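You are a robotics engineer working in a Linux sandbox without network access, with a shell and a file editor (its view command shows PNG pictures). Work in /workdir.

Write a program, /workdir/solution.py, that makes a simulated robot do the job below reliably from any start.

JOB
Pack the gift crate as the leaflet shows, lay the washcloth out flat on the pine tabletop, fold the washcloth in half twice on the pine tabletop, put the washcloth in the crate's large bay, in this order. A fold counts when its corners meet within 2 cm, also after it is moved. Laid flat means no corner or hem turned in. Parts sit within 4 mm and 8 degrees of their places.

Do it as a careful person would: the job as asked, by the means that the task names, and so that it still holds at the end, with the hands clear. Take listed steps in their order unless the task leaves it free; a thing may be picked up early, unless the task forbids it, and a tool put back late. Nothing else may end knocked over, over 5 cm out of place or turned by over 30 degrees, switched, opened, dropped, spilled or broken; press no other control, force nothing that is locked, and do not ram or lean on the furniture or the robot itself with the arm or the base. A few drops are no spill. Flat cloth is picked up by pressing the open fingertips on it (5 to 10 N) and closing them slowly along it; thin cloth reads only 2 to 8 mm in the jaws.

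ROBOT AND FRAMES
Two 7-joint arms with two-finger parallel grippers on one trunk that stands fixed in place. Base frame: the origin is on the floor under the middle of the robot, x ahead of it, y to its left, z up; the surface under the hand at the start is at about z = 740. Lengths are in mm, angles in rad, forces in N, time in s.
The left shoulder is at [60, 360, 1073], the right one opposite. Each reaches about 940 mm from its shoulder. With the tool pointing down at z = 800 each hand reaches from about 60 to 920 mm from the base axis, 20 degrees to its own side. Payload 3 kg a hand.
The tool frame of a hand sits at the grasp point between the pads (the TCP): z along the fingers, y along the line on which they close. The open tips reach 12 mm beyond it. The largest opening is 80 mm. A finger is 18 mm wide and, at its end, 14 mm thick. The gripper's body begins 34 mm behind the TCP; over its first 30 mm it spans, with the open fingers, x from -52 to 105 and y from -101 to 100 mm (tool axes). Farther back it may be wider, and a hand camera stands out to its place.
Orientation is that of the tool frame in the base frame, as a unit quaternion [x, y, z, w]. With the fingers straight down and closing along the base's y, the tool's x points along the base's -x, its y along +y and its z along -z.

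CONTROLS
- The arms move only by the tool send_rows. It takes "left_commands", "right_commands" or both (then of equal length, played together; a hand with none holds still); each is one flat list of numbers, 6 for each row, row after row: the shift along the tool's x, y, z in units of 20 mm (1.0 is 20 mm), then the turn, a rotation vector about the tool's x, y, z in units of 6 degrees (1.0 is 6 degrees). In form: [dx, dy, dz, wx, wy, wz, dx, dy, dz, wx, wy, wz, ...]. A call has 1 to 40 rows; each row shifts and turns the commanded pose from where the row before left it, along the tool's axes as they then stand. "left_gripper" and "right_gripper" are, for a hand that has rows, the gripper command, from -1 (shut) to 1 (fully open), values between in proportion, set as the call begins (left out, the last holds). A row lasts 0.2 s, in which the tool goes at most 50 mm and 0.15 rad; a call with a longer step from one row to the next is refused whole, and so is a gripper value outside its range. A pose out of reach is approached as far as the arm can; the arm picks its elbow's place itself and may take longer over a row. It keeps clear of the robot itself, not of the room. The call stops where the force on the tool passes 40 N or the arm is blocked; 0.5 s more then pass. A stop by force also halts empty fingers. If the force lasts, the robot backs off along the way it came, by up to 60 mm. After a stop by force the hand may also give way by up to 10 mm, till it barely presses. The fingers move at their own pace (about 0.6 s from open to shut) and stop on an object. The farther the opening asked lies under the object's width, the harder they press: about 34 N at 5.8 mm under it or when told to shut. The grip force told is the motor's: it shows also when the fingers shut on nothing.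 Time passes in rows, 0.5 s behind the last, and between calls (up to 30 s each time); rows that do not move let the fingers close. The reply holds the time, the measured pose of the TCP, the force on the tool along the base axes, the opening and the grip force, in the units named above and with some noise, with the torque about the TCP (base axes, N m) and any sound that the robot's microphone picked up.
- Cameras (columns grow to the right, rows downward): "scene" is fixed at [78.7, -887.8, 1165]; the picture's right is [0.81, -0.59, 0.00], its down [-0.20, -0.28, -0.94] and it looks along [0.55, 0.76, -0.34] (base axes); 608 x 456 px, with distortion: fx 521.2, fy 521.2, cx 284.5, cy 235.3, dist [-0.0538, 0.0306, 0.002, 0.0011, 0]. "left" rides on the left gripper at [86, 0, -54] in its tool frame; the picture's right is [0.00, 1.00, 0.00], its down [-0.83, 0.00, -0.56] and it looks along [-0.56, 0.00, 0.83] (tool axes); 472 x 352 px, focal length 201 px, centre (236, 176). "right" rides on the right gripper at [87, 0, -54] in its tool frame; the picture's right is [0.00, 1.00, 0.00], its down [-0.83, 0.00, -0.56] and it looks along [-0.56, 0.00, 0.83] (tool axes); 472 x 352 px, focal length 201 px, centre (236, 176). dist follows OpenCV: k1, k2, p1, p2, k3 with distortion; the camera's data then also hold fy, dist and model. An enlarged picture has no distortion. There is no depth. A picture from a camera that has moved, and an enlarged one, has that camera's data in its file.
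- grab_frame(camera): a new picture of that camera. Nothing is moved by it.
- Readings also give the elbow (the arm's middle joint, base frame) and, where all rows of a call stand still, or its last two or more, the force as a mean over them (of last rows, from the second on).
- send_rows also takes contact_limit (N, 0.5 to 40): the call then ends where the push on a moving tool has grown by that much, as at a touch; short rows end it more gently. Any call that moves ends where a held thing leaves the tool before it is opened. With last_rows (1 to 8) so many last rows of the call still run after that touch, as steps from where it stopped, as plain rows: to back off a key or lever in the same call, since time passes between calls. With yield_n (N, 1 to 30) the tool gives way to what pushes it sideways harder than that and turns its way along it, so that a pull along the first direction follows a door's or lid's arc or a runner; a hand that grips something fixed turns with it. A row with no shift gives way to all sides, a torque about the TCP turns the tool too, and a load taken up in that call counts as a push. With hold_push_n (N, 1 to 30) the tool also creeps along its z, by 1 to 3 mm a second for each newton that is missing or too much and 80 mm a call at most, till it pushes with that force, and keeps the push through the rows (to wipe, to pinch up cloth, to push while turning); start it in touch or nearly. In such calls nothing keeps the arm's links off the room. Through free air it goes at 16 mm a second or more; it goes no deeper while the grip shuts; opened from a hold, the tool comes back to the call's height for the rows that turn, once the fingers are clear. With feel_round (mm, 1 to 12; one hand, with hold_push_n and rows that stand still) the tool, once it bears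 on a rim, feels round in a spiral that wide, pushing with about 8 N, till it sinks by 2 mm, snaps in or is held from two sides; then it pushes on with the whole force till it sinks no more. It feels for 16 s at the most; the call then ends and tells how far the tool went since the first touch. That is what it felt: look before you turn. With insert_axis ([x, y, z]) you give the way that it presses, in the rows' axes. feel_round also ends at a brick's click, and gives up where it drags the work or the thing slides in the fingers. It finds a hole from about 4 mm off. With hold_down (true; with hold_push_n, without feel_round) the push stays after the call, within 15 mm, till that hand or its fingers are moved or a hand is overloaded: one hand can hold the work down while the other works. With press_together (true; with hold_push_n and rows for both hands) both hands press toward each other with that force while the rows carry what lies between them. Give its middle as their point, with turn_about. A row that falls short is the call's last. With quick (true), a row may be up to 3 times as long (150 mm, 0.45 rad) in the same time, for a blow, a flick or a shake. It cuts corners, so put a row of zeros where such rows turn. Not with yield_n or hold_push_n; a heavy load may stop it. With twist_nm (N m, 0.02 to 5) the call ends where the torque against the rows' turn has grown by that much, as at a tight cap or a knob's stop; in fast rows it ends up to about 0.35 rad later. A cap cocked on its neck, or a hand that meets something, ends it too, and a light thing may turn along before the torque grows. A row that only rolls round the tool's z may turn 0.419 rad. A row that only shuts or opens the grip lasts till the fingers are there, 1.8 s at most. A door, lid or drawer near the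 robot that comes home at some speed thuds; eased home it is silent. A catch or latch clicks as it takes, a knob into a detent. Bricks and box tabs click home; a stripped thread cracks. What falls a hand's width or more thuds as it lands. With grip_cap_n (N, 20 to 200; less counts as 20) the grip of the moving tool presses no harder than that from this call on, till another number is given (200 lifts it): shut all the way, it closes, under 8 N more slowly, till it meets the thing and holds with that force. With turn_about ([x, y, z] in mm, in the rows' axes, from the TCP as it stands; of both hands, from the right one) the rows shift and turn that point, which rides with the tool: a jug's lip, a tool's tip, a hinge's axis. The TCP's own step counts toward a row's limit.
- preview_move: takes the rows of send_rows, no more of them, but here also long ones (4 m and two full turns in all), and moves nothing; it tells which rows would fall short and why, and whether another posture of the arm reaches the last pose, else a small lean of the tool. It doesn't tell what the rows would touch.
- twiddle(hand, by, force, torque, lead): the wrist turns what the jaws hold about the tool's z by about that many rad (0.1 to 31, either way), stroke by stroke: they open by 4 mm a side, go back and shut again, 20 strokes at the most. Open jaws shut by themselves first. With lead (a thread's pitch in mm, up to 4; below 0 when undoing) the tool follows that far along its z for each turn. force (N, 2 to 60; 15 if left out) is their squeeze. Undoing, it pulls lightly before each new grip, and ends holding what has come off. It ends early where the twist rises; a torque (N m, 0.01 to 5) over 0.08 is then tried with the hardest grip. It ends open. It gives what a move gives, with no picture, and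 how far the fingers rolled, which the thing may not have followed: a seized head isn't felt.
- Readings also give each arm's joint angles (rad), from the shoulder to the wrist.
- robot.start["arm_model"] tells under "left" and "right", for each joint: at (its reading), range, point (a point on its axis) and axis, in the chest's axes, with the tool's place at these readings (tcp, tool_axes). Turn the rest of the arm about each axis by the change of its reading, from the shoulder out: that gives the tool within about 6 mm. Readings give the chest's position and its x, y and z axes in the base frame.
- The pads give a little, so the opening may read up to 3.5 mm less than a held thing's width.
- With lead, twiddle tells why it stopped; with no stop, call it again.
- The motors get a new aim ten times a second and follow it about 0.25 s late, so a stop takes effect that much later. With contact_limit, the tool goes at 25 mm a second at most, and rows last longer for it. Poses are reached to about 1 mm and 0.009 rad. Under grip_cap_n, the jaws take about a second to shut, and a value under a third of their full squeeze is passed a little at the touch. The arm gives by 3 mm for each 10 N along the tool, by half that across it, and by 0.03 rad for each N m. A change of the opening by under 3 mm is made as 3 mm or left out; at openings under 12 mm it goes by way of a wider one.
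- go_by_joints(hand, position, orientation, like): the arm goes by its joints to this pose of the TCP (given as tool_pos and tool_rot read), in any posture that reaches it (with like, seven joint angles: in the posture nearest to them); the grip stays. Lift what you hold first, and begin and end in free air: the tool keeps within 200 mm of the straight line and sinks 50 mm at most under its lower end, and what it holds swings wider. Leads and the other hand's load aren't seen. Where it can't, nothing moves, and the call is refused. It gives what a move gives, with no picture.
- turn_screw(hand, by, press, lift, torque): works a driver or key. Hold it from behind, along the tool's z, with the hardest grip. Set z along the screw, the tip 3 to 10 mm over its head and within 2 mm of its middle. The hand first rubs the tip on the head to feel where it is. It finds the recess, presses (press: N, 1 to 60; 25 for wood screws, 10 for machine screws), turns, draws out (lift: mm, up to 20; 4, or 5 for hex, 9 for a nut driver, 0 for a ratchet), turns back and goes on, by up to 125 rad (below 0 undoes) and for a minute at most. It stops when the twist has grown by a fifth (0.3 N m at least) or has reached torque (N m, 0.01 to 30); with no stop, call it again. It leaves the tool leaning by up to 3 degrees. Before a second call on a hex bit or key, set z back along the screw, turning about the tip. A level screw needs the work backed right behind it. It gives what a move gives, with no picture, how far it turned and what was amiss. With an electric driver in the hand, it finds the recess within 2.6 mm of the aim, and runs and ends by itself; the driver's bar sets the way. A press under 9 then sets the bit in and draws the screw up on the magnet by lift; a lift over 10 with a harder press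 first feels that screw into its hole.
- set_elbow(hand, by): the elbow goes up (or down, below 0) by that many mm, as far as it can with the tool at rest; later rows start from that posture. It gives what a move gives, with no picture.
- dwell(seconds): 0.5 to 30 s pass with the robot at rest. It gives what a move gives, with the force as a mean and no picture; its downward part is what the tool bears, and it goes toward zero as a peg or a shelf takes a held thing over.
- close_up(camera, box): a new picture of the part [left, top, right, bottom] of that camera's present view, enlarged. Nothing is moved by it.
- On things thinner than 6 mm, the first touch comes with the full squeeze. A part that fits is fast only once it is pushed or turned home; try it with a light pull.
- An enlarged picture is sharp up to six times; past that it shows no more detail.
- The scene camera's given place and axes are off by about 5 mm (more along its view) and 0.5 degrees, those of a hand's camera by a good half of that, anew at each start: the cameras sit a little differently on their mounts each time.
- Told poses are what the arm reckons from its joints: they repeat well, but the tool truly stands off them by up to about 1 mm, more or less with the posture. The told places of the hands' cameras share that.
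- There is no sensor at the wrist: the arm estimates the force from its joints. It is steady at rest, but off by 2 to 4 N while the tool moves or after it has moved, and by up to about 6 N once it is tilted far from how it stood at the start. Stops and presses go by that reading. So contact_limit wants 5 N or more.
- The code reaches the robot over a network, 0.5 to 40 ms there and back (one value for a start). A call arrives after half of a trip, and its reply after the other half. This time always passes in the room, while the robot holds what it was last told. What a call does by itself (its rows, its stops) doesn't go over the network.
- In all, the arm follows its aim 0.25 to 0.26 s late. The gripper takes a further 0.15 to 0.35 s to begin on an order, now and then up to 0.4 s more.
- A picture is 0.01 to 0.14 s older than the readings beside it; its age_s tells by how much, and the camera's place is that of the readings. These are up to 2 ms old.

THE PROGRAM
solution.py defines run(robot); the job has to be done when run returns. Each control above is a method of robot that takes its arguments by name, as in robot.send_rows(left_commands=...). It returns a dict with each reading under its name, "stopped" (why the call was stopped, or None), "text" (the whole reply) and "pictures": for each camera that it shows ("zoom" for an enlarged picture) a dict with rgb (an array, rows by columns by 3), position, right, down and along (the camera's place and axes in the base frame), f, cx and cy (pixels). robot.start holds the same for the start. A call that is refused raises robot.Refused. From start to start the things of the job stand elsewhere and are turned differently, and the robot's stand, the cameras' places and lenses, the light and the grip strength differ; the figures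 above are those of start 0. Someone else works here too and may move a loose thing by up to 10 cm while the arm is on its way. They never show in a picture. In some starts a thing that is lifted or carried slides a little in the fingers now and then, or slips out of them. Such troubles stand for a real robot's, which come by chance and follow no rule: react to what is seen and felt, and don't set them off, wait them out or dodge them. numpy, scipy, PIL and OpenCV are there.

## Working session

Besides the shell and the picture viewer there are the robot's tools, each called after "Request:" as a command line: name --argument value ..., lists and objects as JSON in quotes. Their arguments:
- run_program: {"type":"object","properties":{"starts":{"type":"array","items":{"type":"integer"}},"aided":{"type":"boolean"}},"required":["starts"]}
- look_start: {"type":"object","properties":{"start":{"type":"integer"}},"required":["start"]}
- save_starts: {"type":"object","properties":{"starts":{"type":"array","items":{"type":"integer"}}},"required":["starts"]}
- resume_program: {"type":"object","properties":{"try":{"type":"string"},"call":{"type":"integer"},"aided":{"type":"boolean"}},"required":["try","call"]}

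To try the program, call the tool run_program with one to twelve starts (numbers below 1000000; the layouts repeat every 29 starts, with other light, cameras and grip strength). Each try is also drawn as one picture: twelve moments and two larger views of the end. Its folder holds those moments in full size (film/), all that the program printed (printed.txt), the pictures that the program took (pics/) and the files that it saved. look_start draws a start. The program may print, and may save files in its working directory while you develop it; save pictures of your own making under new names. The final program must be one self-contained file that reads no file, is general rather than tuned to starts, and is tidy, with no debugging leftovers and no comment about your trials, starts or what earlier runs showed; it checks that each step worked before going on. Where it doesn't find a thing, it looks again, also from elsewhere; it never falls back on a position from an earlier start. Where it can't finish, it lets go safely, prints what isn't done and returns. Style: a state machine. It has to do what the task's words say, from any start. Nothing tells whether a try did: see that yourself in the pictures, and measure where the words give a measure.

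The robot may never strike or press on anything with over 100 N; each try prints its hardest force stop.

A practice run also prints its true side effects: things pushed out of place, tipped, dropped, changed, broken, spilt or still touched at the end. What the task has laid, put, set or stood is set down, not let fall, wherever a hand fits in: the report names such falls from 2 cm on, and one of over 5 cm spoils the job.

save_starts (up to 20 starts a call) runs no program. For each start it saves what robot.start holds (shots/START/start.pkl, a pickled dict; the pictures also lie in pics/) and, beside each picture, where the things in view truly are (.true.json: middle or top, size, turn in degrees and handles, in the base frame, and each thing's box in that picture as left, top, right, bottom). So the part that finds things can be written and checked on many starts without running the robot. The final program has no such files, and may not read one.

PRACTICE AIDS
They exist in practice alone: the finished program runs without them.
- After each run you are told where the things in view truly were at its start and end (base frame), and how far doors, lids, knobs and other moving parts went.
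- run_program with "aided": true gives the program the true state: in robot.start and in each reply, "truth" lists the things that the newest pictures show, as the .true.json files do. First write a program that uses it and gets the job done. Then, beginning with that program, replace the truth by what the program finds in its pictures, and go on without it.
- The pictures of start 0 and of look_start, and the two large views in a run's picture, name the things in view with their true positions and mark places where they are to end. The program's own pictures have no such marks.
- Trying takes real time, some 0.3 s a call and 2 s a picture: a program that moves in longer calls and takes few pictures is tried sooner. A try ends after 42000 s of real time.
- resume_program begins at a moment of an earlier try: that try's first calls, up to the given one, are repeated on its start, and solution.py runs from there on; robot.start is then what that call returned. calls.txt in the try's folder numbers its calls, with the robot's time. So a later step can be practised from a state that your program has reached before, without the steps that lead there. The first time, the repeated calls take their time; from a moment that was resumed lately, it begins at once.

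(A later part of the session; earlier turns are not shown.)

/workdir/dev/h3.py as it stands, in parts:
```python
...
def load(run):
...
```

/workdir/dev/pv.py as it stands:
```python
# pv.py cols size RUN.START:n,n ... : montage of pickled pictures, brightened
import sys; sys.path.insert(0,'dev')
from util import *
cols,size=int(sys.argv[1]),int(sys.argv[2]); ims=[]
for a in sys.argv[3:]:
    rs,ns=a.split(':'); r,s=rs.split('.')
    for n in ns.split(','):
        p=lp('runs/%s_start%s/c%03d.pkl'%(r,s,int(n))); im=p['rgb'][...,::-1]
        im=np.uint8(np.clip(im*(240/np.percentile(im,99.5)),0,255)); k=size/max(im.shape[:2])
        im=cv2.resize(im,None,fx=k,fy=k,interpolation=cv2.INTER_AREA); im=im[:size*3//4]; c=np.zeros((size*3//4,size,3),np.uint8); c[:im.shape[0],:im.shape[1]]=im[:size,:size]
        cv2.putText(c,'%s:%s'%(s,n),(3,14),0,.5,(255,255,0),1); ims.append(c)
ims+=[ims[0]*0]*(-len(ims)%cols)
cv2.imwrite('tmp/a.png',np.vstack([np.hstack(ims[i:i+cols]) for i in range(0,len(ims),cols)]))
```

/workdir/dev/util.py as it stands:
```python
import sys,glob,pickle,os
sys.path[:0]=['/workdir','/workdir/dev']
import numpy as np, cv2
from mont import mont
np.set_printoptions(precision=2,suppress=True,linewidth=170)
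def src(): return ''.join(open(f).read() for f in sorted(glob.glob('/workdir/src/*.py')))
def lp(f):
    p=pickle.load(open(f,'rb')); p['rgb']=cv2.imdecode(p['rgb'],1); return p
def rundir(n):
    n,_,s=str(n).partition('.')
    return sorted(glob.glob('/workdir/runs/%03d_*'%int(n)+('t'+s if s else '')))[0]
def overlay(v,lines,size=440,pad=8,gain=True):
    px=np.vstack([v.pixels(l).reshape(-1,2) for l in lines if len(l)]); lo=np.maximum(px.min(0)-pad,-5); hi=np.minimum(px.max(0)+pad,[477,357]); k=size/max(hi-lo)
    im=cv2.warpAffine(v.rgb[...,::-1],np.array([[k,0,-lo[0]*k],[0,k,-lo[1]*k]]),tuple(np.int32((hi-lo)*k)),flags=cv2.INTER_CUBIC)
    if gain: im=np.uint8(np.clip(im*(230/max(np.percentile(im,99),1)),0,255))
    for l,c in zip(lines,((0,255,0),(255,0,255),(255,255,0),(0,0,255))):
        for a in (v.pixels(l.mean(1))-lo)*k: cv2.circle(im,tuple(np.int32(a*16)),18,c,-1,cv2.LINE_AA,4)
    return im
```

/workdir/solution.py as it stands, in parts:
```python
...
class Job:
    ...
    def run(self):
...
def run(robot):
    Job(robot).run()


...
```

Request:
run_program --starts '[0,2,5,7,9,12,14,17,19,21,24,26]' --aided true

```text
start 0: the program ran to its end; ended at 95 s after 60 calls; force stops 0; side effects: none; picture: runs/055_start0/film.png
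truly, at the start (base frame, mm): crate divider middle [552.0, -238.0, 771.0], turned -4.0 degrees; bubble bath bottle middle [559.0, -401.0, 782.0], turned -49.0 degrees; lip balm middle [371.0, -346.0, 769.0], turned 141.0 degrees; guest soap middle [638.0, -341.0, 760.0], turned -145.0 degrees; gift ball middle [451.0, -398.0, 765.0], turned 143.0 degrees; gift ball middle [539.0, -325.0, 765.0], turned 0.0 degrees; gift ball middle [400.0, -239.0, 765.0], turned -77.0 degrees; washcloth middle [616.0, 261.0, 759.0], its own corners [[591.0, 371.0, 743.0], [555.0, 265.0, 743.0], [688.0, 100.0, 743.0], [717.0, 313.0, 744.0]], 35% lying open; pine tabletop top [648.0, -10.0, 740.0], turned -90.0 degrees; crate's large bay top [492.0, -75.0, 745.0], turned -90.0 degrees; pine gift crate middle [556.0, -75.0, 760.0], turned -90.0 degrees; divider rest middle [552.0, -238.0, 749.0], turned -94.0 degrees; leaflet middle [832.0, -200.0, 873.0], turned -90.0 degrees; light switch rocker middle [934.0, -380.0, 1193.0], turned to 7.0 degrees (shut -7.0, open 7.0)
truly, at the end (base frame, mm): crate divider middle [583.0, -112.0, 774.0], turned -31.0 degrees; bubble bath bottle middle [559.0, -401.0, 782.0], turned -49.0 degrees; lip balm middle [371.0, -346.0, 769.0], turned 141.0 degrees; guest soap middle [638.0, -341.0, 760.0], turned -145.0 degrees; gift ball middle [451.0, -398.0, 765.0], turned 143.0 degrees; gift ball middle [539.0, -325.0, 765.0], turned 0.0 degrees; gift ball middle [400.0, -239.0, 765.0], turned -77.0 degrees; washcloth middle [616.0, 261.0, 759.0], its own corners [[591.0, 371.0, 743.0], [555.0, 265.0, 743.0], [688.0, 100.0, 743.0], [717.0, 313.0, 744.0]], 35% lying open; pine tabletop top [648.0, -10.0, 740.0], turned -90.0 degrees; crate's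 large bay top [492.0, -75.0, 745.0], turned -90.0 degrees; pine gift crate middle [556.0, -75.0, 760.0], turned -90.0 degrees; divider rest middle [552.0, -238.0, 749.0], turned -94.0 degrees; leaflet middle [832.0, -200.0, 873.0], turned -90.0 degrees
truly, parts that move: light switch rocker turns from -7 (shut) to 7 (open) degrees: 7 at the start, 7 to 7 on the way, 7 at the end
: 'right', 'box': [102, 0, 384, 214]}
CRATE [555.2592688149693, -73.26101953673255, -0.012590734243643218, 0.0] [2.3437115009298153, 3.8229342722761808, -2.4444218951787304, 0.00019619554158089257, 0.0006983436876111624, -0.0016105161641787116] [0.0, -0.048652028385549786, 0.011025986075401312]
Not done: pack the crate, lay the washcloth flat, fold it once, fold it twice, put it in the bay
CPU 8

start 2: the program ran to its end; ended at 106 s after 70 calls; force stops 0; side effects: none; picture: runs/055_start2/film.png
truly, at the start (base frame, mm): crate divider middle [647.0, -170.0, 771.0], turned 1.0 degrees; bubble bath bottle middle [792.0, -260.0, 782.0], turned 146.0 degrees; lip balm middle [718.0, -333.0, 769.0], turned 89.0 degrees; guest soap middle [709.0, -268.0, 760.0], turned 25.0 degrees; gift ball middle [494.0, -235.0, 765.0], turned -117.0 degrees; gift ball middle [583.0, -364.0, 765.0], turned -78.0 degrees; gift ball middle [509.0, -315.0, 765.0], turned 4.0 degrees; washcloth middle [645.0, 304.0, 759.0], its own corners [[634.0, 399.0, 743.0], [580.0, 305.0, 743.0], [721.0, 145.0, 743.0], [745.0, 359.0, 746.0]], 37% lying open; pine tabletop top [748.0, 40.0, 740.0], turned -90.0 degrees; crate's large bay top [592.0, -25.0, 745.0], turned -90.0 degrees; divider rest middle [647.0, -170.0, 749.0], turned -89.0 degrees; pine gift crate middle [656.0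, -25.0, 760.0], turned -90.0 degrees; leaflet middle [932.0, -150.0, 873.0], turned -90.0 degrees
truly, at the end (base frame, mm): crate divider middle [646.0, -170.0, 768.0], turned 34.0 degrees; bubble bath bottle middle [792.0, -260.0, 782.0], turned 146.0 degrees; lip balm middle [718.0, -333.0, 769.0], turned 89.0 degrees; guest soap middle [709.0, -268.0, 760.0], turned 25.0 degrees; gift ball middle [494.0, -235.0, 765.0], turned -117.0 degrees; gift ball middle [583.0, -364.0, 765.0], turned -78.0 degrees; gift ball middle [509.0, -315.0, 765.0], turned 4.0 degrees; washcloth middle [645.0, 304.0, 759.0], its own corners [[634.0, 399.0, 743.0], [580.0, 305.0, 743.0], [721.0, 145.0, 743.0], [745.0, 359.0, 746.0]], 37% lying open; pine tabletop top [748.0, 40.0, 740.0], turned -90.0 degrees; crate's large bay top [592.0, -25.0, 745.0], turned -90.0 degrees; divider rest middle [647.0, -171.0, 749.0], turned -89.0 degrees; pine gift crate middle [656.0, -25.0, 760.0], turned -90.0 degrees; leaflet middle [932.0, -150.0, 873.0], turned -90.0 degrees
truly, parts that move: light switch rocker turns from -7 (shut) to 7 (open) degrees: 7 at the start, 7 to 7 on the way, 7 at the end
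era': 'right', 'box': [103, 0, 308, 228]}
CRATE [655.3715840466986, -24.710579548273557, 0.13548870306089703, 0.0] [-0.8625289431780994, 0.3186921275430226, 1.809181132795791, -0.00022950501303812388, 0.0011473294972782562, 0.0014816247891312982] [0.0, 0.05833430290222168, -0.06675834357738494]
Not done: pack the crate, lay the washcloth flat, fold it once, fold it twice, put it in the bay
CPU 9

start 5: the program ran to its end; ended at 88 s after 58 calls; force stops 0; side effects: none; picture: runs/055_start5/film.png
truly, at the start (base frame, mm): crate divider middle [604.0, -137.0, 771.0], turned -4.0 degrees; bubble bath bottle middle [545.0, -300.0, 782.0], turned 22.0 degrees; lip balm middle [567.0, -235.0, 769.0], turned -47.0 degrees; guest soap middle [626.0, -233.0, 760.0], turned -128.0 degrees; gift ball middle [450.0, -268.0, 765.0], turned 36.0 degrees; gift ball middle [732.0, -239.0, 765.0], turned 100.0 degrees; gift ball middle [444.0, -142.0, 765.0], turned 90.0 degrees; washcloth middle [586.0, 372.0, 759.0], its own corners [[573.0, 469.0, 744.0], [524.0, 377.0, 743.0], [639.0, 209.0, 743.0], [686.0, 432.0, 747.0]], 36% lying open; pine tabletop top [698.0, 90.0, 740.0], turned -90.0 degrees; crate's large bay top [541.0, 25.0, 745.0], turned -90.0 degrees; divider rest middle [604.0, -137.0, 749.0], turned -94.0 degrees; leaflet middle [882.0, -100.0, 873.0], turned -90.0 degrees; pine gift crate middle [606.0, 25.0, 760.0], turned -90.0 degrees; light switch rocker middle [984.0, -280.0, 1193.0], turned to 7.0 degrees (shut -7.0, open 7.0)
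truly, at the end (base frame, mm): crate divider middle [637.0, -8.0, 775.0], turned -45.0 degrees; bubble bath bottle middle [545.0, -300.0, 782.0], turned 22.0 degrees; lip balm middle [567.0, -235.0, 769.0], turned -47.0 degrees; guest soap middle [626.0, -233.0, 760.0], turned -128.0 degrees; gift ball middle [450.0, -268.0, 765.0], turned 36.0 degrees; gift ball middle [732.0, -239.0, 765.0], turned 100.0 degrees; gift ball middle [444.0, -142.0, 765.0], turned 90.0 degrees; washcloth middle [586.0, 372.0, 759.0], its own corners [[573.0, 469.0, 744.0], [524.0, 377.0, 743.0], [639.0, 209.0, 743.0], [686.0, 432.0, 747.0]], 36% lying open; pine tabletop top [698.0, 90.0, 740.0], turned -90.0 degrees; crate's large bay top [541.0, 25.0, 745.0], turned -90.0 degrees; pine gift crate middle [606.0, 25.0, 760.0], turned -90.0 degrees; divider rest middle [604.0, -137.0, 749.0], turned -94.0 degrees; leaflet middle [882.0, -100.0, 873.0], turned -90.0 degrees
truly, parts that move: light switch rocker turns from -7 (shut) to 7 (open) degrees: 7 at the start, 7 to 7 on the way, 7 at the end
': 'right', 'box': [88, 23, 389, 196]}
CRATE [606.6223442491995, 24.433768801949366, 0.05205288585985423, 0.0] [-1.8467391529090056, -1.3816899740266668, -2.8966002996057783, -0.0036764113728647856, -0.0008260750605871403, -0.00450778016595271] [0.0, 0.009957258403301236, -0.028670603036880488]
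Not done: pack the crate, lay the washcloth flat, fold it once, fold it twice, put it in the bay
CPU 8

start 7: the program ran to its end; ended at 92 s after 60 calls; force stops 0; side effects: none; picture: runs/055_start7/film.png
truly, at the start (base frame, mm): crate divider middle [646.0, -138.0, 771.0], turned -11.0 degrees; bubble bath bottle middle [522.0, -307.0, 782.0], turned 178.0 degrees; lip balm middle [492.0, -204.0, 769.0], turned 136.0 degrees; guest soap middle [470.0, -142.0, 760.0], turned -84.0 degrees; gift ball middle [444.0, -311.0, 765.0], turned 55.0 degrees; gift ball middle [731.0, -242.0, 765.0], turned 9.0 degrees; gift ball middle [592.0, -257.0, 765.0], turned -121.0 degrees; washcloth middle [574.0, 333.0, 759.0], its own corners [[591.0, 427.0, 743.0], [513.0, 348.0, 743.0], [600.0, 157.0, 743.0], [680.0, 362.0, 744.0]], 37% lying open; pine tabletop top [698.0, 90.0, 740.0], turned -90.0 degrees; crate's large bay top [542.0, 25.0, 745.0], turned -90.0 degrees; divider rest middle [646.0, -138.0, 749.0], turned -101.0 degrees; pine gift crate middle [606.0, 25.0, 760.0], turned -90.0 degrees; leaflet middle [882.0, -100.0, 873.0], turned -90.0 degrees; light switch rocker middle [984.0, -280.0, 1193.0], turned to 7.0 degrees (shut -7.0, open 7.0)
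truly, at the end (base frame, mm): crate divider middle [654.0, -26.0, 779.0], turned -36.0 degrees; bubble bath bottle middle [522.0, -307.0, 782.0], turned 178.0 degrees; lip balm middle [492.0, -204.0, 769.0], turned 136.0 degrees; guest soap middle [470.0, -142.0, 760.0], turned -84.0 degrees; gift ball middle [444.0, -311.0, 765.0], turned 55.0 degrees; gift ball middle [731.0, -242.0, 765.0], turned 9.0 degrees; gift ball middle [592.0, -257.0, 765.0], turned -121.0 degrees; washcloth middle [574.0, 333.0, 759.0], its own corners [[591.0, 427.0, 743.0], [513.0, 348.0, 743.0], [600.0, 157.0, 743.0], [680.0, 362.0, 744.0]], 37% lying open; pine tabletop top [698.0, 90.0, 740.0], turned -90.0 degrees; crate's large bay top [542.0, 25.0, 745.0], turned -90.0 degrees; pine gift crate middle [606.0, 25.0, 760.0], turned -90.0 degrees; divider rest middle [646.0, -138.0, 749.0], turned -101.0 degrees; leaflet middle [882.0, -100.0, 873.0], turned -90.0 degrees
truly, parts that move: light switch rocker turns from -7 (shut) to 7 (open) degrees: 7 at the start, 7 to 7 on the way, 7 at the end
era': 'right', 'box': [92, 0, 381, 209]}
CRATE [605.7218550435999, 24.724351681689278, 0.1104334006525757, 0.0] [1.0224963997508663, -1.3134348902214499, -0.22299075770657767, 0.0016093969728108355, 0.002551019517420982, 0.00018327953630507173] [0.0, -0.00401297137141228, -0.009459057450294489]
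Not done: pack the crate, lay the washcloth flat, fold it once, fold it twice, put it in the bay
CPU 8

start 9: the program ran to its end; ended at 108 s after 68 calls; force stops 0; side effects: none; picture: runs/055_start9/film.png
truly, at the start (base frame, mm): crate divider middle [622.0, -170.0, 771.0], turned 0.0 degrees; bubble bath bottle middle [630.0, -267.0, 782.0], turned -10.0 degrees; lip balm middle [794.0, -243.0, 769.0], turned -160.0 degrees; guest soap middle [676.0, -326.0, 760.0], turned 4.0 degrees; gift ball middle [519.0, -344.0, 765.0], turned -90.0 degrees; gift ball middle [717.0, -262.0, 765.0], turned -46.0 degrees; gift ball middle [535.0, -274.0, 765.0], turned 160.0 degrees; washcloth middle [608.0, 291.0, 759.0], its own corners [[622.0, 378.0, 743.0], [547.0, 304.0, 743.0], [641.0, 116.0, 743.0], [710.0, 320.0, 744.0]], 37% lying open; pine tabletop top [748.0, 40.0, 740.0], turned -90.0 degrees; crate's large bay top [592.0, -25.0, 745.0], turned -90.0 degrees; divider rest middle [622.0, -170.0, 749.0], turned -90.0 degrees; pine gift crate middle [656.0, -25.0, 760.0], turned -90.0 degrees
truly, at the end (base frame, mm): crate divider middle [666.0, -72.0, 804.0], turned 59.0 degrees; bubble bath bottle middle [630.0, -267.0, 782.0], turned -10.0 degrees; lip balm middle [794.0, -243.0, 769.0], turned -160.0 degrees; guest soap middle [676.0, -326.0, 760.0], turned 4.0 degrees; gift ball middle [519.0, -344.0, 765.0], turned -90.0 degrees; gift ball middle [717.0, -262.0, 765.0], turned -46.0 degrees; gift ball middle [535.0, -274.0, 765.0], turned 160.0 degrees; washcloth middle [608.0, 291.0, 759.0], its own corners [[622.0, 378.0, 743.0], [547.0, 304.0, 743.0], [641.0, 116.0, 743.0], [710.0, 320.0, 744.0]], 37% lying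 open; pine tabletop top [748.0, 40.0, 740.0], turned -90.0 degrees; crate's large bay top [591.0, -25.0, 745.0], turned -90.0 degrees; pine gift crate middle [656.0, -25.0, 760.0], turned -90.0 degrees; divider rest middle [622.0, -168.0, 749.0], turned -90.0 degrees; leaflet middle [936.0, -158.0, 873.0], turned -90.0 degrees
truly, parts that move: light switch rocker turns from -7 (shut) to 7 (open) degrees: 7 at the start, 7 to 7 on the way, 7 at the end
mera': 'right', 'box': [80, 0, 332, 228]}
CRATE [656.5756017784868, -25.25022005591469, 0.04232251531577748, 0.0] [0.3682059359194912, -1.1499710635348694, -1.4644121351967463, -0.00025464859112517345, 0.006988403007551723, -0.003714484928009771] [0.0, 0.12083781957626342, -0.13703068494796752]
Not done: pack the crate, lay the washcloth flat, fold it once, fold it twice, put it in the bay
CPU 9

start 12: the program ran to its end; ended at 95 s after 60 calls; force stops 0; side effects: none; picture: runs/055_start12/film.png
truly, at the start (base frame, mm): crate divider middle [568.0, -225.0, 771.0], turned -1.0 degrees; bubble bath bottle middle [624.0, -306.0, 782.0], turned 64.0 degrees; lip balm middle [700.0, -259.0, 769.0], turned 155.0 degrees; guest soap middle [643.0, -392.0, 760.0], turned -131.0 degrees; gift ball middle [394.0, -367.0, 765.0], turned -89.0 degrees; gift ball middle [505.0, -313.0, 765.0], turned -57.0 degrees; gift ball middle [410.0, -291.0, 765.0], turned -54.0 degrees; washcloth middle [515.0, 276.0, 759.0], its own corners [[533.0, 366.0, 743.0], [453.0, 290.0, 743.0], [540.0, 103.0, 743.0], [623.0, 309.0, 745.0]], 36% lying open; pine tabletop top [648.0, -10.0, 740.0], turned -90.0 degrees; crate's large bay top [492.0, -75.0, 745.0], turned -90.0 degrees; pine gift crate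 middle [556.0, -75.0, 760.0], turned -90.0 degrees; divider rest middle [568.0, -225.0, 749.0], turned -91.0 degrees; leaflet middle [832.0, -200.0, 873.0], turned -90.0 degrees
truly, at the end (base frame, mm): crate divider middle [604.0, -203.0, 754.0], turned 0.0 degrees; bubble bath bottle middle [624.0, -306.0, 782.0], turned 64.0 degrees; lip balm middle [700.0, -259.0, 769.0], turned 155.0 degrees; guest soap middle [643.0, -392.0, 760.0], turned -131.0 degrees; gift ball middle [394.0, -367.0, 765.0], turned -89.0 degrees; gift ball middle [505.0, -313.0, 765.0], turned -57.0 degrees; gift ball middle [410.0, -291.0, 765.0], turned -54.0 degrees; washcloth middle [515.0, 276.0, 759.0], its own corners [[533.0, 366.0, 743.0], [453.0, 290.0, 743.0], [540.0, 103.0, 743.0], [623.0, 309.0, 745.0]], 36% lying open; pine tabletop top [648.0, -10.0, 740.0], turned -90.0 degrees; crate's large bay top [492.0, -75.0, 745.0], turned -90.0 degrees; divider rest middle [568.0, -227.0, 749.0], turned -92.0 degrees; pine gift crate middle [556.0, -75.0, 760.0], turned -90.0 degrees; leaflet middle [832.0, -200.0, 873.0], turned -90.0 degrees
truly, parts that move: light switch rocker turns from -7 (shut) to 7 (open) degrees: 7 at the start, 7 to 7 on the way, 7 at the end
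amera': 'right', 'box': [158, 0, 367, 229]}
CRATE [555.7423487823314, -73.98224058451969, -0.06977837583674883, 0.0] [3.6131183762035524, 1.128545300909015, 6.031783441296292, -0.00039919778098591527, 0.0013863077078754584, -0.001625702555756612] [0.0, 0.06814462393522262, -0.05854065120220184]
Not done: pack the crate, lay the washcloth flat, fold it once, fold it twice, put it in the bay
CPU 8

start 14: the program ran to its end; ended at 91 s after 58 calls; force stops 0; side effects: none; picture: runs/055_start14/film.png
truly, at the start (base frame, mm): crate divider middle [693.0, -186.0, 771.0], turned 0.0 degrees; bubble bath bottle middle [716.0, -275.0, 782.0], turned 66.0 degrees; lip balm middle [571.0, -158.0, 769.0], turned 84.0 degrees; guest soap middle [849.0, -340.0, 760.0], turned 101.0 degrees; gift ball middle [638.0, -289.0, 765.0], turned -86.0 degrees; gift ball middle [827.0, -249.0, 765.0], turned 129.0 degrees; gift ball middle [559.0, -255.0, 765.0], turned -77.0 degrees; washcloth middle [726.0, 301.0, 759.0], its own corners [[738.0, 395.0, 743.0], [663.0, 314.0, 743.0], [757.0, 129.0, 743.0], [835.0, 338.0, 744.0]], 38% lying open; pine tabletop top [798.0, 40.0, 740.0], turned -90.0 degrees; crate's large bay top [642.0, -25.0, 745.0], turned -90.0 degrees
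truly, at the end (base frame, mm): crate divider middle [732.0, -58.0, 773.0], turned -45.0 degrees; bubble bath bottle middle [716.0, -275.0, 782.0], turned 66.0 degrees; lip balm middle [571.0, -158.0, 769.0], turned 84.0 degrees; guest soap middle [849.0, -340.0, 760.0], turned 101.0 degrees; gift ball middle [638.0, -289.0, 765.0], turned -86.0 degrees; gift ball middle [827.0, -249.0, 765.0], turned 129.0 degrees; gift ball middle [559.0, -255.0, 765.0], turned -77.0 degrees; washcloth middle [726.0, 301.0, 759.0], its own corners [[738.0, 395.0, 743.0], [663.0, 314.0, 743.0], [757.0, 129.0, 743.0], [835.0, 338.0, 744.0]], 38% lying open; pine tabletop top [798.0, 40.0, 740.0], turned -90.0 degrees; crate's large bay top [642.0, -25.0, 745.0], turned -90.0 degrees; pine gift crate middle [706.0, -25.0, 760.0], turned -90.0 degrees; divider rest middle [693.0, -185.0, 749.0], turned -90.0 degrees; leaflet middle [982.0, -150.0, 873.0], turned -90.0 degrees
truly, parts that move: light switch rocker turns from -7 (shut) to 7 (open) degrees: 7 at the start, 7 to 7 on the way, 7 at the end
': 'right', 'box': [93, 0, 382, 203]}
CRATE [705.4626788633441, -25.47869766971469, -0.02088280221549905, 0.0] [-3.234157240395709, 0.4260703442568878, -2.4692693888560404, -0.0013100185507605071, -0.004252219382773461, 0.00031669799552037583] [0.0, -0.006766285002231601, -0.004575544595718378]
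Not done: pack the crate, lay the washcloth flat, fold it once, fold it twice, put it in the bay
CPU 8

start 17: the program ran to its end; ended at 92 s after 60 calls; force stops 0; side effects: none; picture: runs/055_start17/film.png
truly, at the start (base frame, mm): crate divider middle [648.0, -135.0, 771.0], turned 0.0 degrees; bubble bath bottle middle [492.0, -121.0, 782.0], turned 166.0 degrees; lip balm middle [469.0, -241.0, 769.0], turned -8.0 degrees; guest soap middle [775.0, -225.0, 760.0], turned -158.0 degrees; gift ball middle [534.0, -292.0, 765.0], turned -165.0 degrees; gift ball middle [688.0, -262.0, 765.0], turned 90.0 degrees; gift ball middle [579.0, -207.0, 765.0], turned -136.0 degrees; washcloth middle [667.0, 382.0, 758.0], its own corners [[655.0, 479.0, 743.0], [603.0, 388.0, 743.0], [716.0, 218.0, 743.0], [766.0, 442.0, 745.0]], 37% lying open; pine tabletop top [748.0, 90.0, 740.0], turned -90.0 degrees; crate's large bay top [592.0, 25.0, 745.0], turned -90.0 degrees; divider rest middle [648.0, -135.0, 749.0], turned -90.0 degrees; pine gift crate middle [656.0, 25.0, 760.0], turned -90.0 degrees
truly, at the end (base frame, mm): crate divider middle [650.0, -31.0, 780.0], turned 42.0 degrees; bubble bath bottle middle [492.0, -121.0, 782.0], turned 166.0 degrees; lip balm middle [469.0, -241.0, 769.0], turned -8.0 degrees; guest soap middle [775.0, -225.0, 760.0], turned -158.0 degrees; gift ball middle [534.0, -292.0, 765.0], turned -165.0 degrees; gift ball middle [688.0, -262.0, 765.0], turned 90.0 degrees; gift ball middle [579.0, -207.0, 765.0], turned -136.0 degrees; washcloth middle [667.0, 382.0, 758.0], its own corners [[655.0, 479.0, 743.0], [603.0, 388.0, 743.0], [716.0, 218.0, 743.0], [766.0, 442.0, 745.0]], 37%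 lying open; pine tabletop top [748.0, 90.0, 740.0], turned -90.0 degrees; crate's large bay top [592.0, 25.0, 745.0], turned -90.0 degrees; pine gift crate middle [656.0, 25.0, 760.0], turned -90.0 degrees; divider rest middle [648.0, -135.0, 749.0], turned -90.0 degrees; leaflet middle [932.0, -100.0, 873.0], turned -90.0 degrees
truly, parts that move: light switch rocker turns from -7 (shut) to 7 (open) degrees: 7 at the start, 7 to 7 on the way, 7 at the end
ra': 'right', 'box': [113, 0, 302, 230]}
CRATE [656.2462919012254, 25.333781455265452, -0.004380919269541539, 0.0] [0.07019110527379625, -0.8472435541554603, -2.3840690350502562, 0.004230600574116009, -0.0019260531357343416, 0.003692452402912034] [0.0, 0.01867718696594238, -0.06668933629989623]
Not done: pack the crate, lay the washcloth flat, fold it once, fold it twice, put it in the bay
CPU 8

start 19: the program ran to its end; ended at 95 s after 60 calls; force stops 0; side effects: none; picture: runs/055_start19/film.png
truly, at the start (base frame, mm): crate divider middle [555.0, -279.0, 771.0], turned 2.0 degrees; bubble bath bottle middle [670.0, -378.0, 782.0], turned -34.0 degrees; lip balm middle [590.0, -462.0, 769.0], turned -118.0 degrees; guest soap middle [591.0, -394.0, 760.0], turned -118.0 degrees; gift ball middle [406.0, -326.0, 765.0], turned -111.0 degrees; gift ball middle [513.0, -360.0, 765.0], turned -90.0 degrees; gift ball middle [427.0, -423.0, 765.0], turned 38.0 degrees; washcloth middle [569.0, 198.0, 759.0], its own corners [[593.0, 291.0, 743.0], [508.0, 222.0, 743.0], [576.0, 22.0, 743.0], [677.0, 213.0, 743.0]], 37% lying open; pine tabletop top [648.0, -60.0, 740.0], turned -90.0 degrees; crate's large bay top [492.0, -125.0, 745.0], turned -90.0 degrees; divider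 rest middle [555.0, -279.0, 749.0], turned -88.0 degrees; pine gift crate middle [556.0, -125.0, 760.0], turned -90.0 degrees; leaflet middle [832.0, -250.0, 873.0], turned -90.0 degrees; light switch rocker middle [934.0, -430.0, 1193.0], turned to 7.0 degrees (shut -7.0, open 7.0)
truly, at the end (base frame, mm): crate divider middle [577.0, -290.0, 761.0], turned 19.0 degrees; bubble bath bottle middle [670.0, -378.0, 782.0], turned -34.0 degrees; lip balm middle [590.0, -462.0, 769.0], turned -118.0 degrees; guest soap middle [591.0, -394.0, 760.0], turned -118.0 degrees; gift ball middle [406.0, -326.0, 765.0], turned -111.0 degrees; gift ball middle [513.0, -360.0, 765.0], turned -90.0 degrees; gift ball middle [427.0, -423.0, 765.0], turned 38.0 degrees; washcloth middle [569.0, 198.0, 759.0], its own corners [[593.0, 291.0, 743.0], [508.0, 222.0, 743.0], [576.0, 22.0, 743.0], [677.0, 213.0, 743.0]], 37% lying open; pine tabletop top [648.0, -60.0, 740.0], turned -90.0 degrees; crate's large bay top [492.0, -125.0, 745.0], turned -90.0 degrees; divider rest middle [555.0, -280.0, 749.0], turned -89.0 degrees; pine gift crate middle [556.0, -125.0, 760.0], turned -90.0 degrees; leaflet middle [832.0, -250.0, 873.0], turned -90.0 degrees
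truly, parts that move: light switch rocker turns from -7 (shut) to 7 (open) degrees: 7 at the start, 7 to 7 on the way, 7 at the end
camera': 'right', 'box': [130, 0, 302, 227]}
CRATE [555.3499701636912, -126.56522137969137, 0.0037916949842480025, 0.0] [-4.114495179292832, 1.0728841089832277, -6.45347570209339, 0.00670731620482603, -0.0068468492416579275, 3.102107236886526e-05] [0.0, 0.06511716246604919, -0.0463918387889862]
Not done: pack the crate, lay the washcloth flat, fold it once, fold it twice, put it in the bay
CPU 8

start 21: the program ran to its end; ended at 95 s after 59 calls; force stops 0; side effects: none; picture: runs/055_start21/film.png
truly, at the start (base frame, mm): crate divider middle [698.0, -174.0, 771.0], turned 3.0 degrees; bubble bath bottle middle [743.0, -251.0, 782.0], turned 89.0 degrees; lip balm middle [683.0, -351.0, 769.0], turned 87.0 degrees; guest soap middle [749.0, -327.0, 760.0], turned -20.0 degrees; gift ball middle [586.0, -357.0, 765.0], turned 97.0 degrees; gift ball middle [542.0, -185.0, 765.0], turned -24.0 degrees; gift ball middle [642.0, -277.0, 765.0], turned 36.0 degrees; washcloth middle [645.0, 293.0, 761.0], its own corners [[677.0, 383.0, 743.0], [592.0, 316.0, 743.0], [641.0, 119.0, 747.0], [761.0, 308.0, 744.0]], 33% lying open; pine tabletop top [798.0, 40.0, 740.0], turned -90.0 degrees; crate's large bay top [642.0, -25.0, 745.0], turned -90.0 degrees; pine gift crate middle [706.0, -25.0, 760.0], turned -90.0 degrees
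truly, at the end (base frame, mm): crate divider middle [703.0, -65.0, 780.0], turned 49.0 degrees; bubble bath bottle middle [743.0, -251.0, 782.0], turned 89.0 degrees; lip balm middle [683.0, -351.0, 769.0], turned 87.0 degrees; guest soap middle [749.0, -327.0, 760.0], turned -20.0 degrees; gift ball middle [586.0, -357.0, 765.0], turned 97.0 degrees; gift ball middle [542.0, -185.0, 765.0], turned -24.0 degrees; gift ball middle [642.0, -277.0, 765.0], turned 36.0 degrees; washcloth middle [645.0, 293.0, 761.0], its own corners [[677.0, 383.0, 743.0], [592.0, 316.0, 743.0], [641.0, 119.0, 747.0], [761.0, 308.0, 744.0]], 33% lying open; pine tabletop top [798.0, 40.0, 740.0], turned -90.0 degrees; crate's large bay top [641.0, -25.0, 745.0], turned -90.0 degrees; pine gift crate middle [706.0, -25.0, 760.0], turned -90.0 degrees; divider rest middle [698.0, -173.0, 749.0], turned -87.0 degrees; leaflet middle [982.0, -150.0, 873.0], turned -90.0 degrees
truly, parts that move: light switch rocker turns from -7 (shut) to 7 (open) degrees: 7 at the start, 7 to 7 on the way, 7 at the end
'camera': 'right', 'box': [90, 0, 320, 228]}
CRATE [707.2202435064554, -23.8891970684084, 0.11911536407300181, 0.0] [0.647542199148282, 0.662830066063279, 0.06488953101249044, 0.001533856343306388, -0.0010100678242276268, 0.0006614340903032018] [0.0, 0.010515314340591428, -0.011116215586662287]
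Not done: pack the crate, lay the washcloth flat, fold it once, fold it twice, put it in the bay
CPU 8

start 24: the program ran to its end; ended at 92 s after 59 calls; force stops 0; side effects: none; picture: runs/055_start24/film.png
truly, at the start (base frame, mm): crate divider middle [720.0, -229.0, 771.0], turned -5.0 degrees; bubble bath bottle middle [694.0, -306.0, 782.0], turned -41.0 degrees; lip balm middle [762.0, -344.0, 769.0], turned 35.0 degrees; guest soap middle [545.0, -245.0, 760.0], turned 24.0 degrees; gift ball middle [510.0, -401.0, 765.0], turned -90.0 degrees; gift ball middle [616.0, -321.0, 765.0], turned -159.0 degrees; gift ball middle [532.0, -318.0, 765.0], turned -135.0 degrees; washcloth middle [662.0, 244.0, 759.0], its own corners [[683.0, 337.0, 744.0], [599.0, 265.0, 743.0], [686.0, 71.0, 743.0], [771.0, 261.0, 743.0]], 37% lying open; pine tabletop top [748.0, -10.0, 740.0], turned -90.0 degrees; crate's large bay top [592.0, -75.0, 745.0], turned -90.0 degrees; divider rest middle [720.0, -229.0, 749.0], turned -95.0 degrees; pine gift crate middle [656.0, -75.0, 760.0], turned -90.0 degrees
truly, at the end (base frame, mm): crate divider middle [739.0, -186.0, 780.0], turned -30.0 degrees; bubble bath bottle middle [694.0, -306.0, 782.0], turned -41.0 degrees; lip balm middle [762.0, -344.0, 769.0], turned 35.0 degrees; guest soap middle [545.0, -245.0, 760.0], turned 24.0 degrees; gift ball middle [510.0, -401.0, 765.0], turned -90.0 degrees; gift ball middle [616.0, -321.0, 765.0], turned -159.0 degrees; gift ball middle [532.0, -318.0, 765.0], turned -135.0 degrees; washcloth middle [662.0, 244.0, 759.0], its own corners [[683.0, 337.0, 744.0], [599.0, 265.0, 743.0], [686.0, 71.0, 743.0], [771.0, 261.0, 743.0]], 37%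 lying open; pine tabletop top [748.0, -10.0, 740.0], turned -90.0 degrees; crate's large bay top [592.0, -75.0, 745.0], turned -90.0 degrees; divider rest middle [720.0, -229.0, 749.0], turned -95.0 degrees; leaflet middle [932.0, -200.0, 873.0], turned -90.0 degrees; pine gift crate middle [656.0, -75.0, 760.0], turned -90.0 degrees
truly, parts that move: light switch rocker turns from -7 (shut) to 7 (open) degrees: 7 at the start, 7 to 7 on the way, 7 at the end
ra': 'right', 'box': [117, 0, 389, 223]}
CRATE [655.664544652382, -75.85823828314744, -0.016593366145802858, 0.0] [1.672830162890003, -0.03639083919775838, -1.1855982894333235, -0.00010775913475576031, 0.002669244665743012, -0.003932617346172037] [0.0, 0.11555650532245636, -0.11097426116466522]
Not done: pack the crate, lay the washcloth flat, fold it once, fold it twice, put it in the bay
CPU 8

start 26: the program ran to its end; ended at 485 s after 241 calls; force stops 0; side effects: none; picture: runs/055_start26/film.png
truly, at the start (base frame, mm): crate divider middle [693.0, -230.0, 771.0], turned -13.0 degrees; bubble bath bottle middle [626.0, -370.0, 782.0], turned -130.0 degrees; lip balm middle [653.0, -311.0, 769.0], turned -19.0 degrees; guest soap middle [742.0, -395.0, 760.0], turned -30.0 degrees; gift ball middle [536.0, -235.0, 765.0], turned 140.0 degrees; gift ball middle [832.0, -374.0, 765.0], turned -114.0 degrees; gift ball middle [730.0, -314.0, 765.0], turned 15.0 degrees; washcloth middle [724.0, 243.0, 759.0], its own corners [[770.0, 329.0, 743.0], [668.0, 266.0, 743.0], [742.0, 73.0, 743.0], [835.0, 242.0, 743.0]], 35% lying open; crate's large bay top [642.0, -75.0, 745.0], turned -90.0 degrees; divider rest middle [693.0, -230.0, 749.0], turned -103.0 degrees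; pine gift crate middle [706.0, -75.0, 760.0], turned -90.0 degrees
truly, at the end (base frame, mm): crate divider middle [736.0, -79.0, 772.0], turned -90.0 degrees; bubble bath bottle middle [831.0, -13.0, 806.0], turned -145.0 degrees; lip balm middle [832.0, -63.0, 793.0], turned 56.0 degrees; guest soap middle [833.0, -130.0, 784.0], turned 90.0 degrees; gift ball middle [772.0, -17.0, 789.0], turned -8.0 degrees; gift ball middle [773.0, -80.0, 789.0], turned -116.0 degrees; gift ball middle [774.0, -143.0, 789.0], turned 16.0 degrees; washcloth middle [646.0, -84.0, 759.0], its own corners [[713.0, -13.0, 754.0], [715.0, -15.0, 760.0], [712.0, -17.0, 766.0], [710.0, -14.0, 749.0]], 26% lying open; pine tabletop top [798.0, -10.0, 740.0], turned -90.0 degrees; crate's large bay top [640.0, -79.0, 745.0], turned -90.0 degrees
truly, parts that move: light switch rocker turns from -7 (shut) to 7 (open) degrees: 7 at the start, 7 to 7 on the way, 7 at the end
: [158, 232, 319, 352]}
BAY [[3,1,5],[5,-1,11],[2,-3,17]] max 5 top 47.0
  #240 t482.9 L[12] [451.5,379.4,1059.7] y0.1 l[-14.2,-0.1] F[-1.1,-1.0,-0.7] g80.1 n0 
  #241 t485.1 L[0] [451.7,379.1,1059.7] y0.1 l[-14.3,0.1] F[-0.8,-0.1,0.1] g80.1 n0 hand=left position=[451.5,379.4,1059.7] like=[-0.492,-0.309,0.45,2.395,0.0,1.306,-0.026] orientation=[-0.001,0.992,-0.001,-0.124]
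The job is done.
CPU 31
```

```bash
cd /workdir && cp tmp/sol_052.py solution.py; grep -h DROPPED runs/055_*/printed.txt | cut -c1-330 | head -2; grep -E '^[a-z_]+: ' runs/055_start26/printed.txt | cut -c1-120; cat > dev/r3.py <<'E'
import sys,subprocess,glob,pickle
a=[]
for d in sorted(glob.glob('runs/055_*')):
    try: s=pickle.load(open(d+'/state.pkl','rb'))
    except Exception: continue
    t=s['truth']; print(d,t['centre'],t['yaw'],t['tilt'],t['foot_top_z']); a.append('055.%s:%d'%(d.split('start')[1],s['n']-4))
subprocess.run(['python3','dev/pv.py','4','360']+a+['054.258:55'])
E
python3 dev/r3.py
```

```text
DROPPED 0.45 {'name': 'crate divider', 'centre': [583.0, -112.0, 774.0], 'size': [194.0, 5.0, 52.0], 'yaw': -31.0, 'tilt': 82, 'foot_top_z': [746.0, 802.0]}
DROPPED 0.18 {'name': 'crate divider', 'centre': [604.0, -203.0, 754.0], 'size': [194.0, 5.0, 52.0], 'yaw': 0.0, 'tilt': 60, 'foot_top_z': [739.0, 769.0]}
pick: the divider is not firmly in the jaws
runs/055_start0 [583.0, -112.0, 774.0] -31.0 82 [746.0, 802.0]
runs/055_start12 [604.0, -203.0, 754.0] 0.0 60 [739.0, 769.0]
runs/055_start14 [732.0, -58.0, 773.0] -45.0 79 [746.0, 801.0]
runs/055_start17 [650.0, -31.0, 780.0] 42.0 92 [774.0, 787.0]
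runs/055_start19 [577.0, -290.0, 761.0] 19.0 90 [759.0, 764.0]
runs/055_start2 [646.0, -170.0, 768.0] 34.0 74 [739.0, 796.0]
runs/055_start21 [703.0, -65.0, 780.0] 49.0 91 [775.0, 786.0]
runs/055_start24 [739.0, -186.0, 780.0] -30.0 73 [753.0, 807.0]
runs/055_start5 [637.0, -8.0, 775.0] -45.0 78 [746.0, 804.0]
runs/055_start7 [654.0, -26.0, 779.0] -36.0 85 [762.0, 795.0]
runs/055_start9 [666.0, -72.0, 804.0] 59.0 2 [775.0, 833.0]
```

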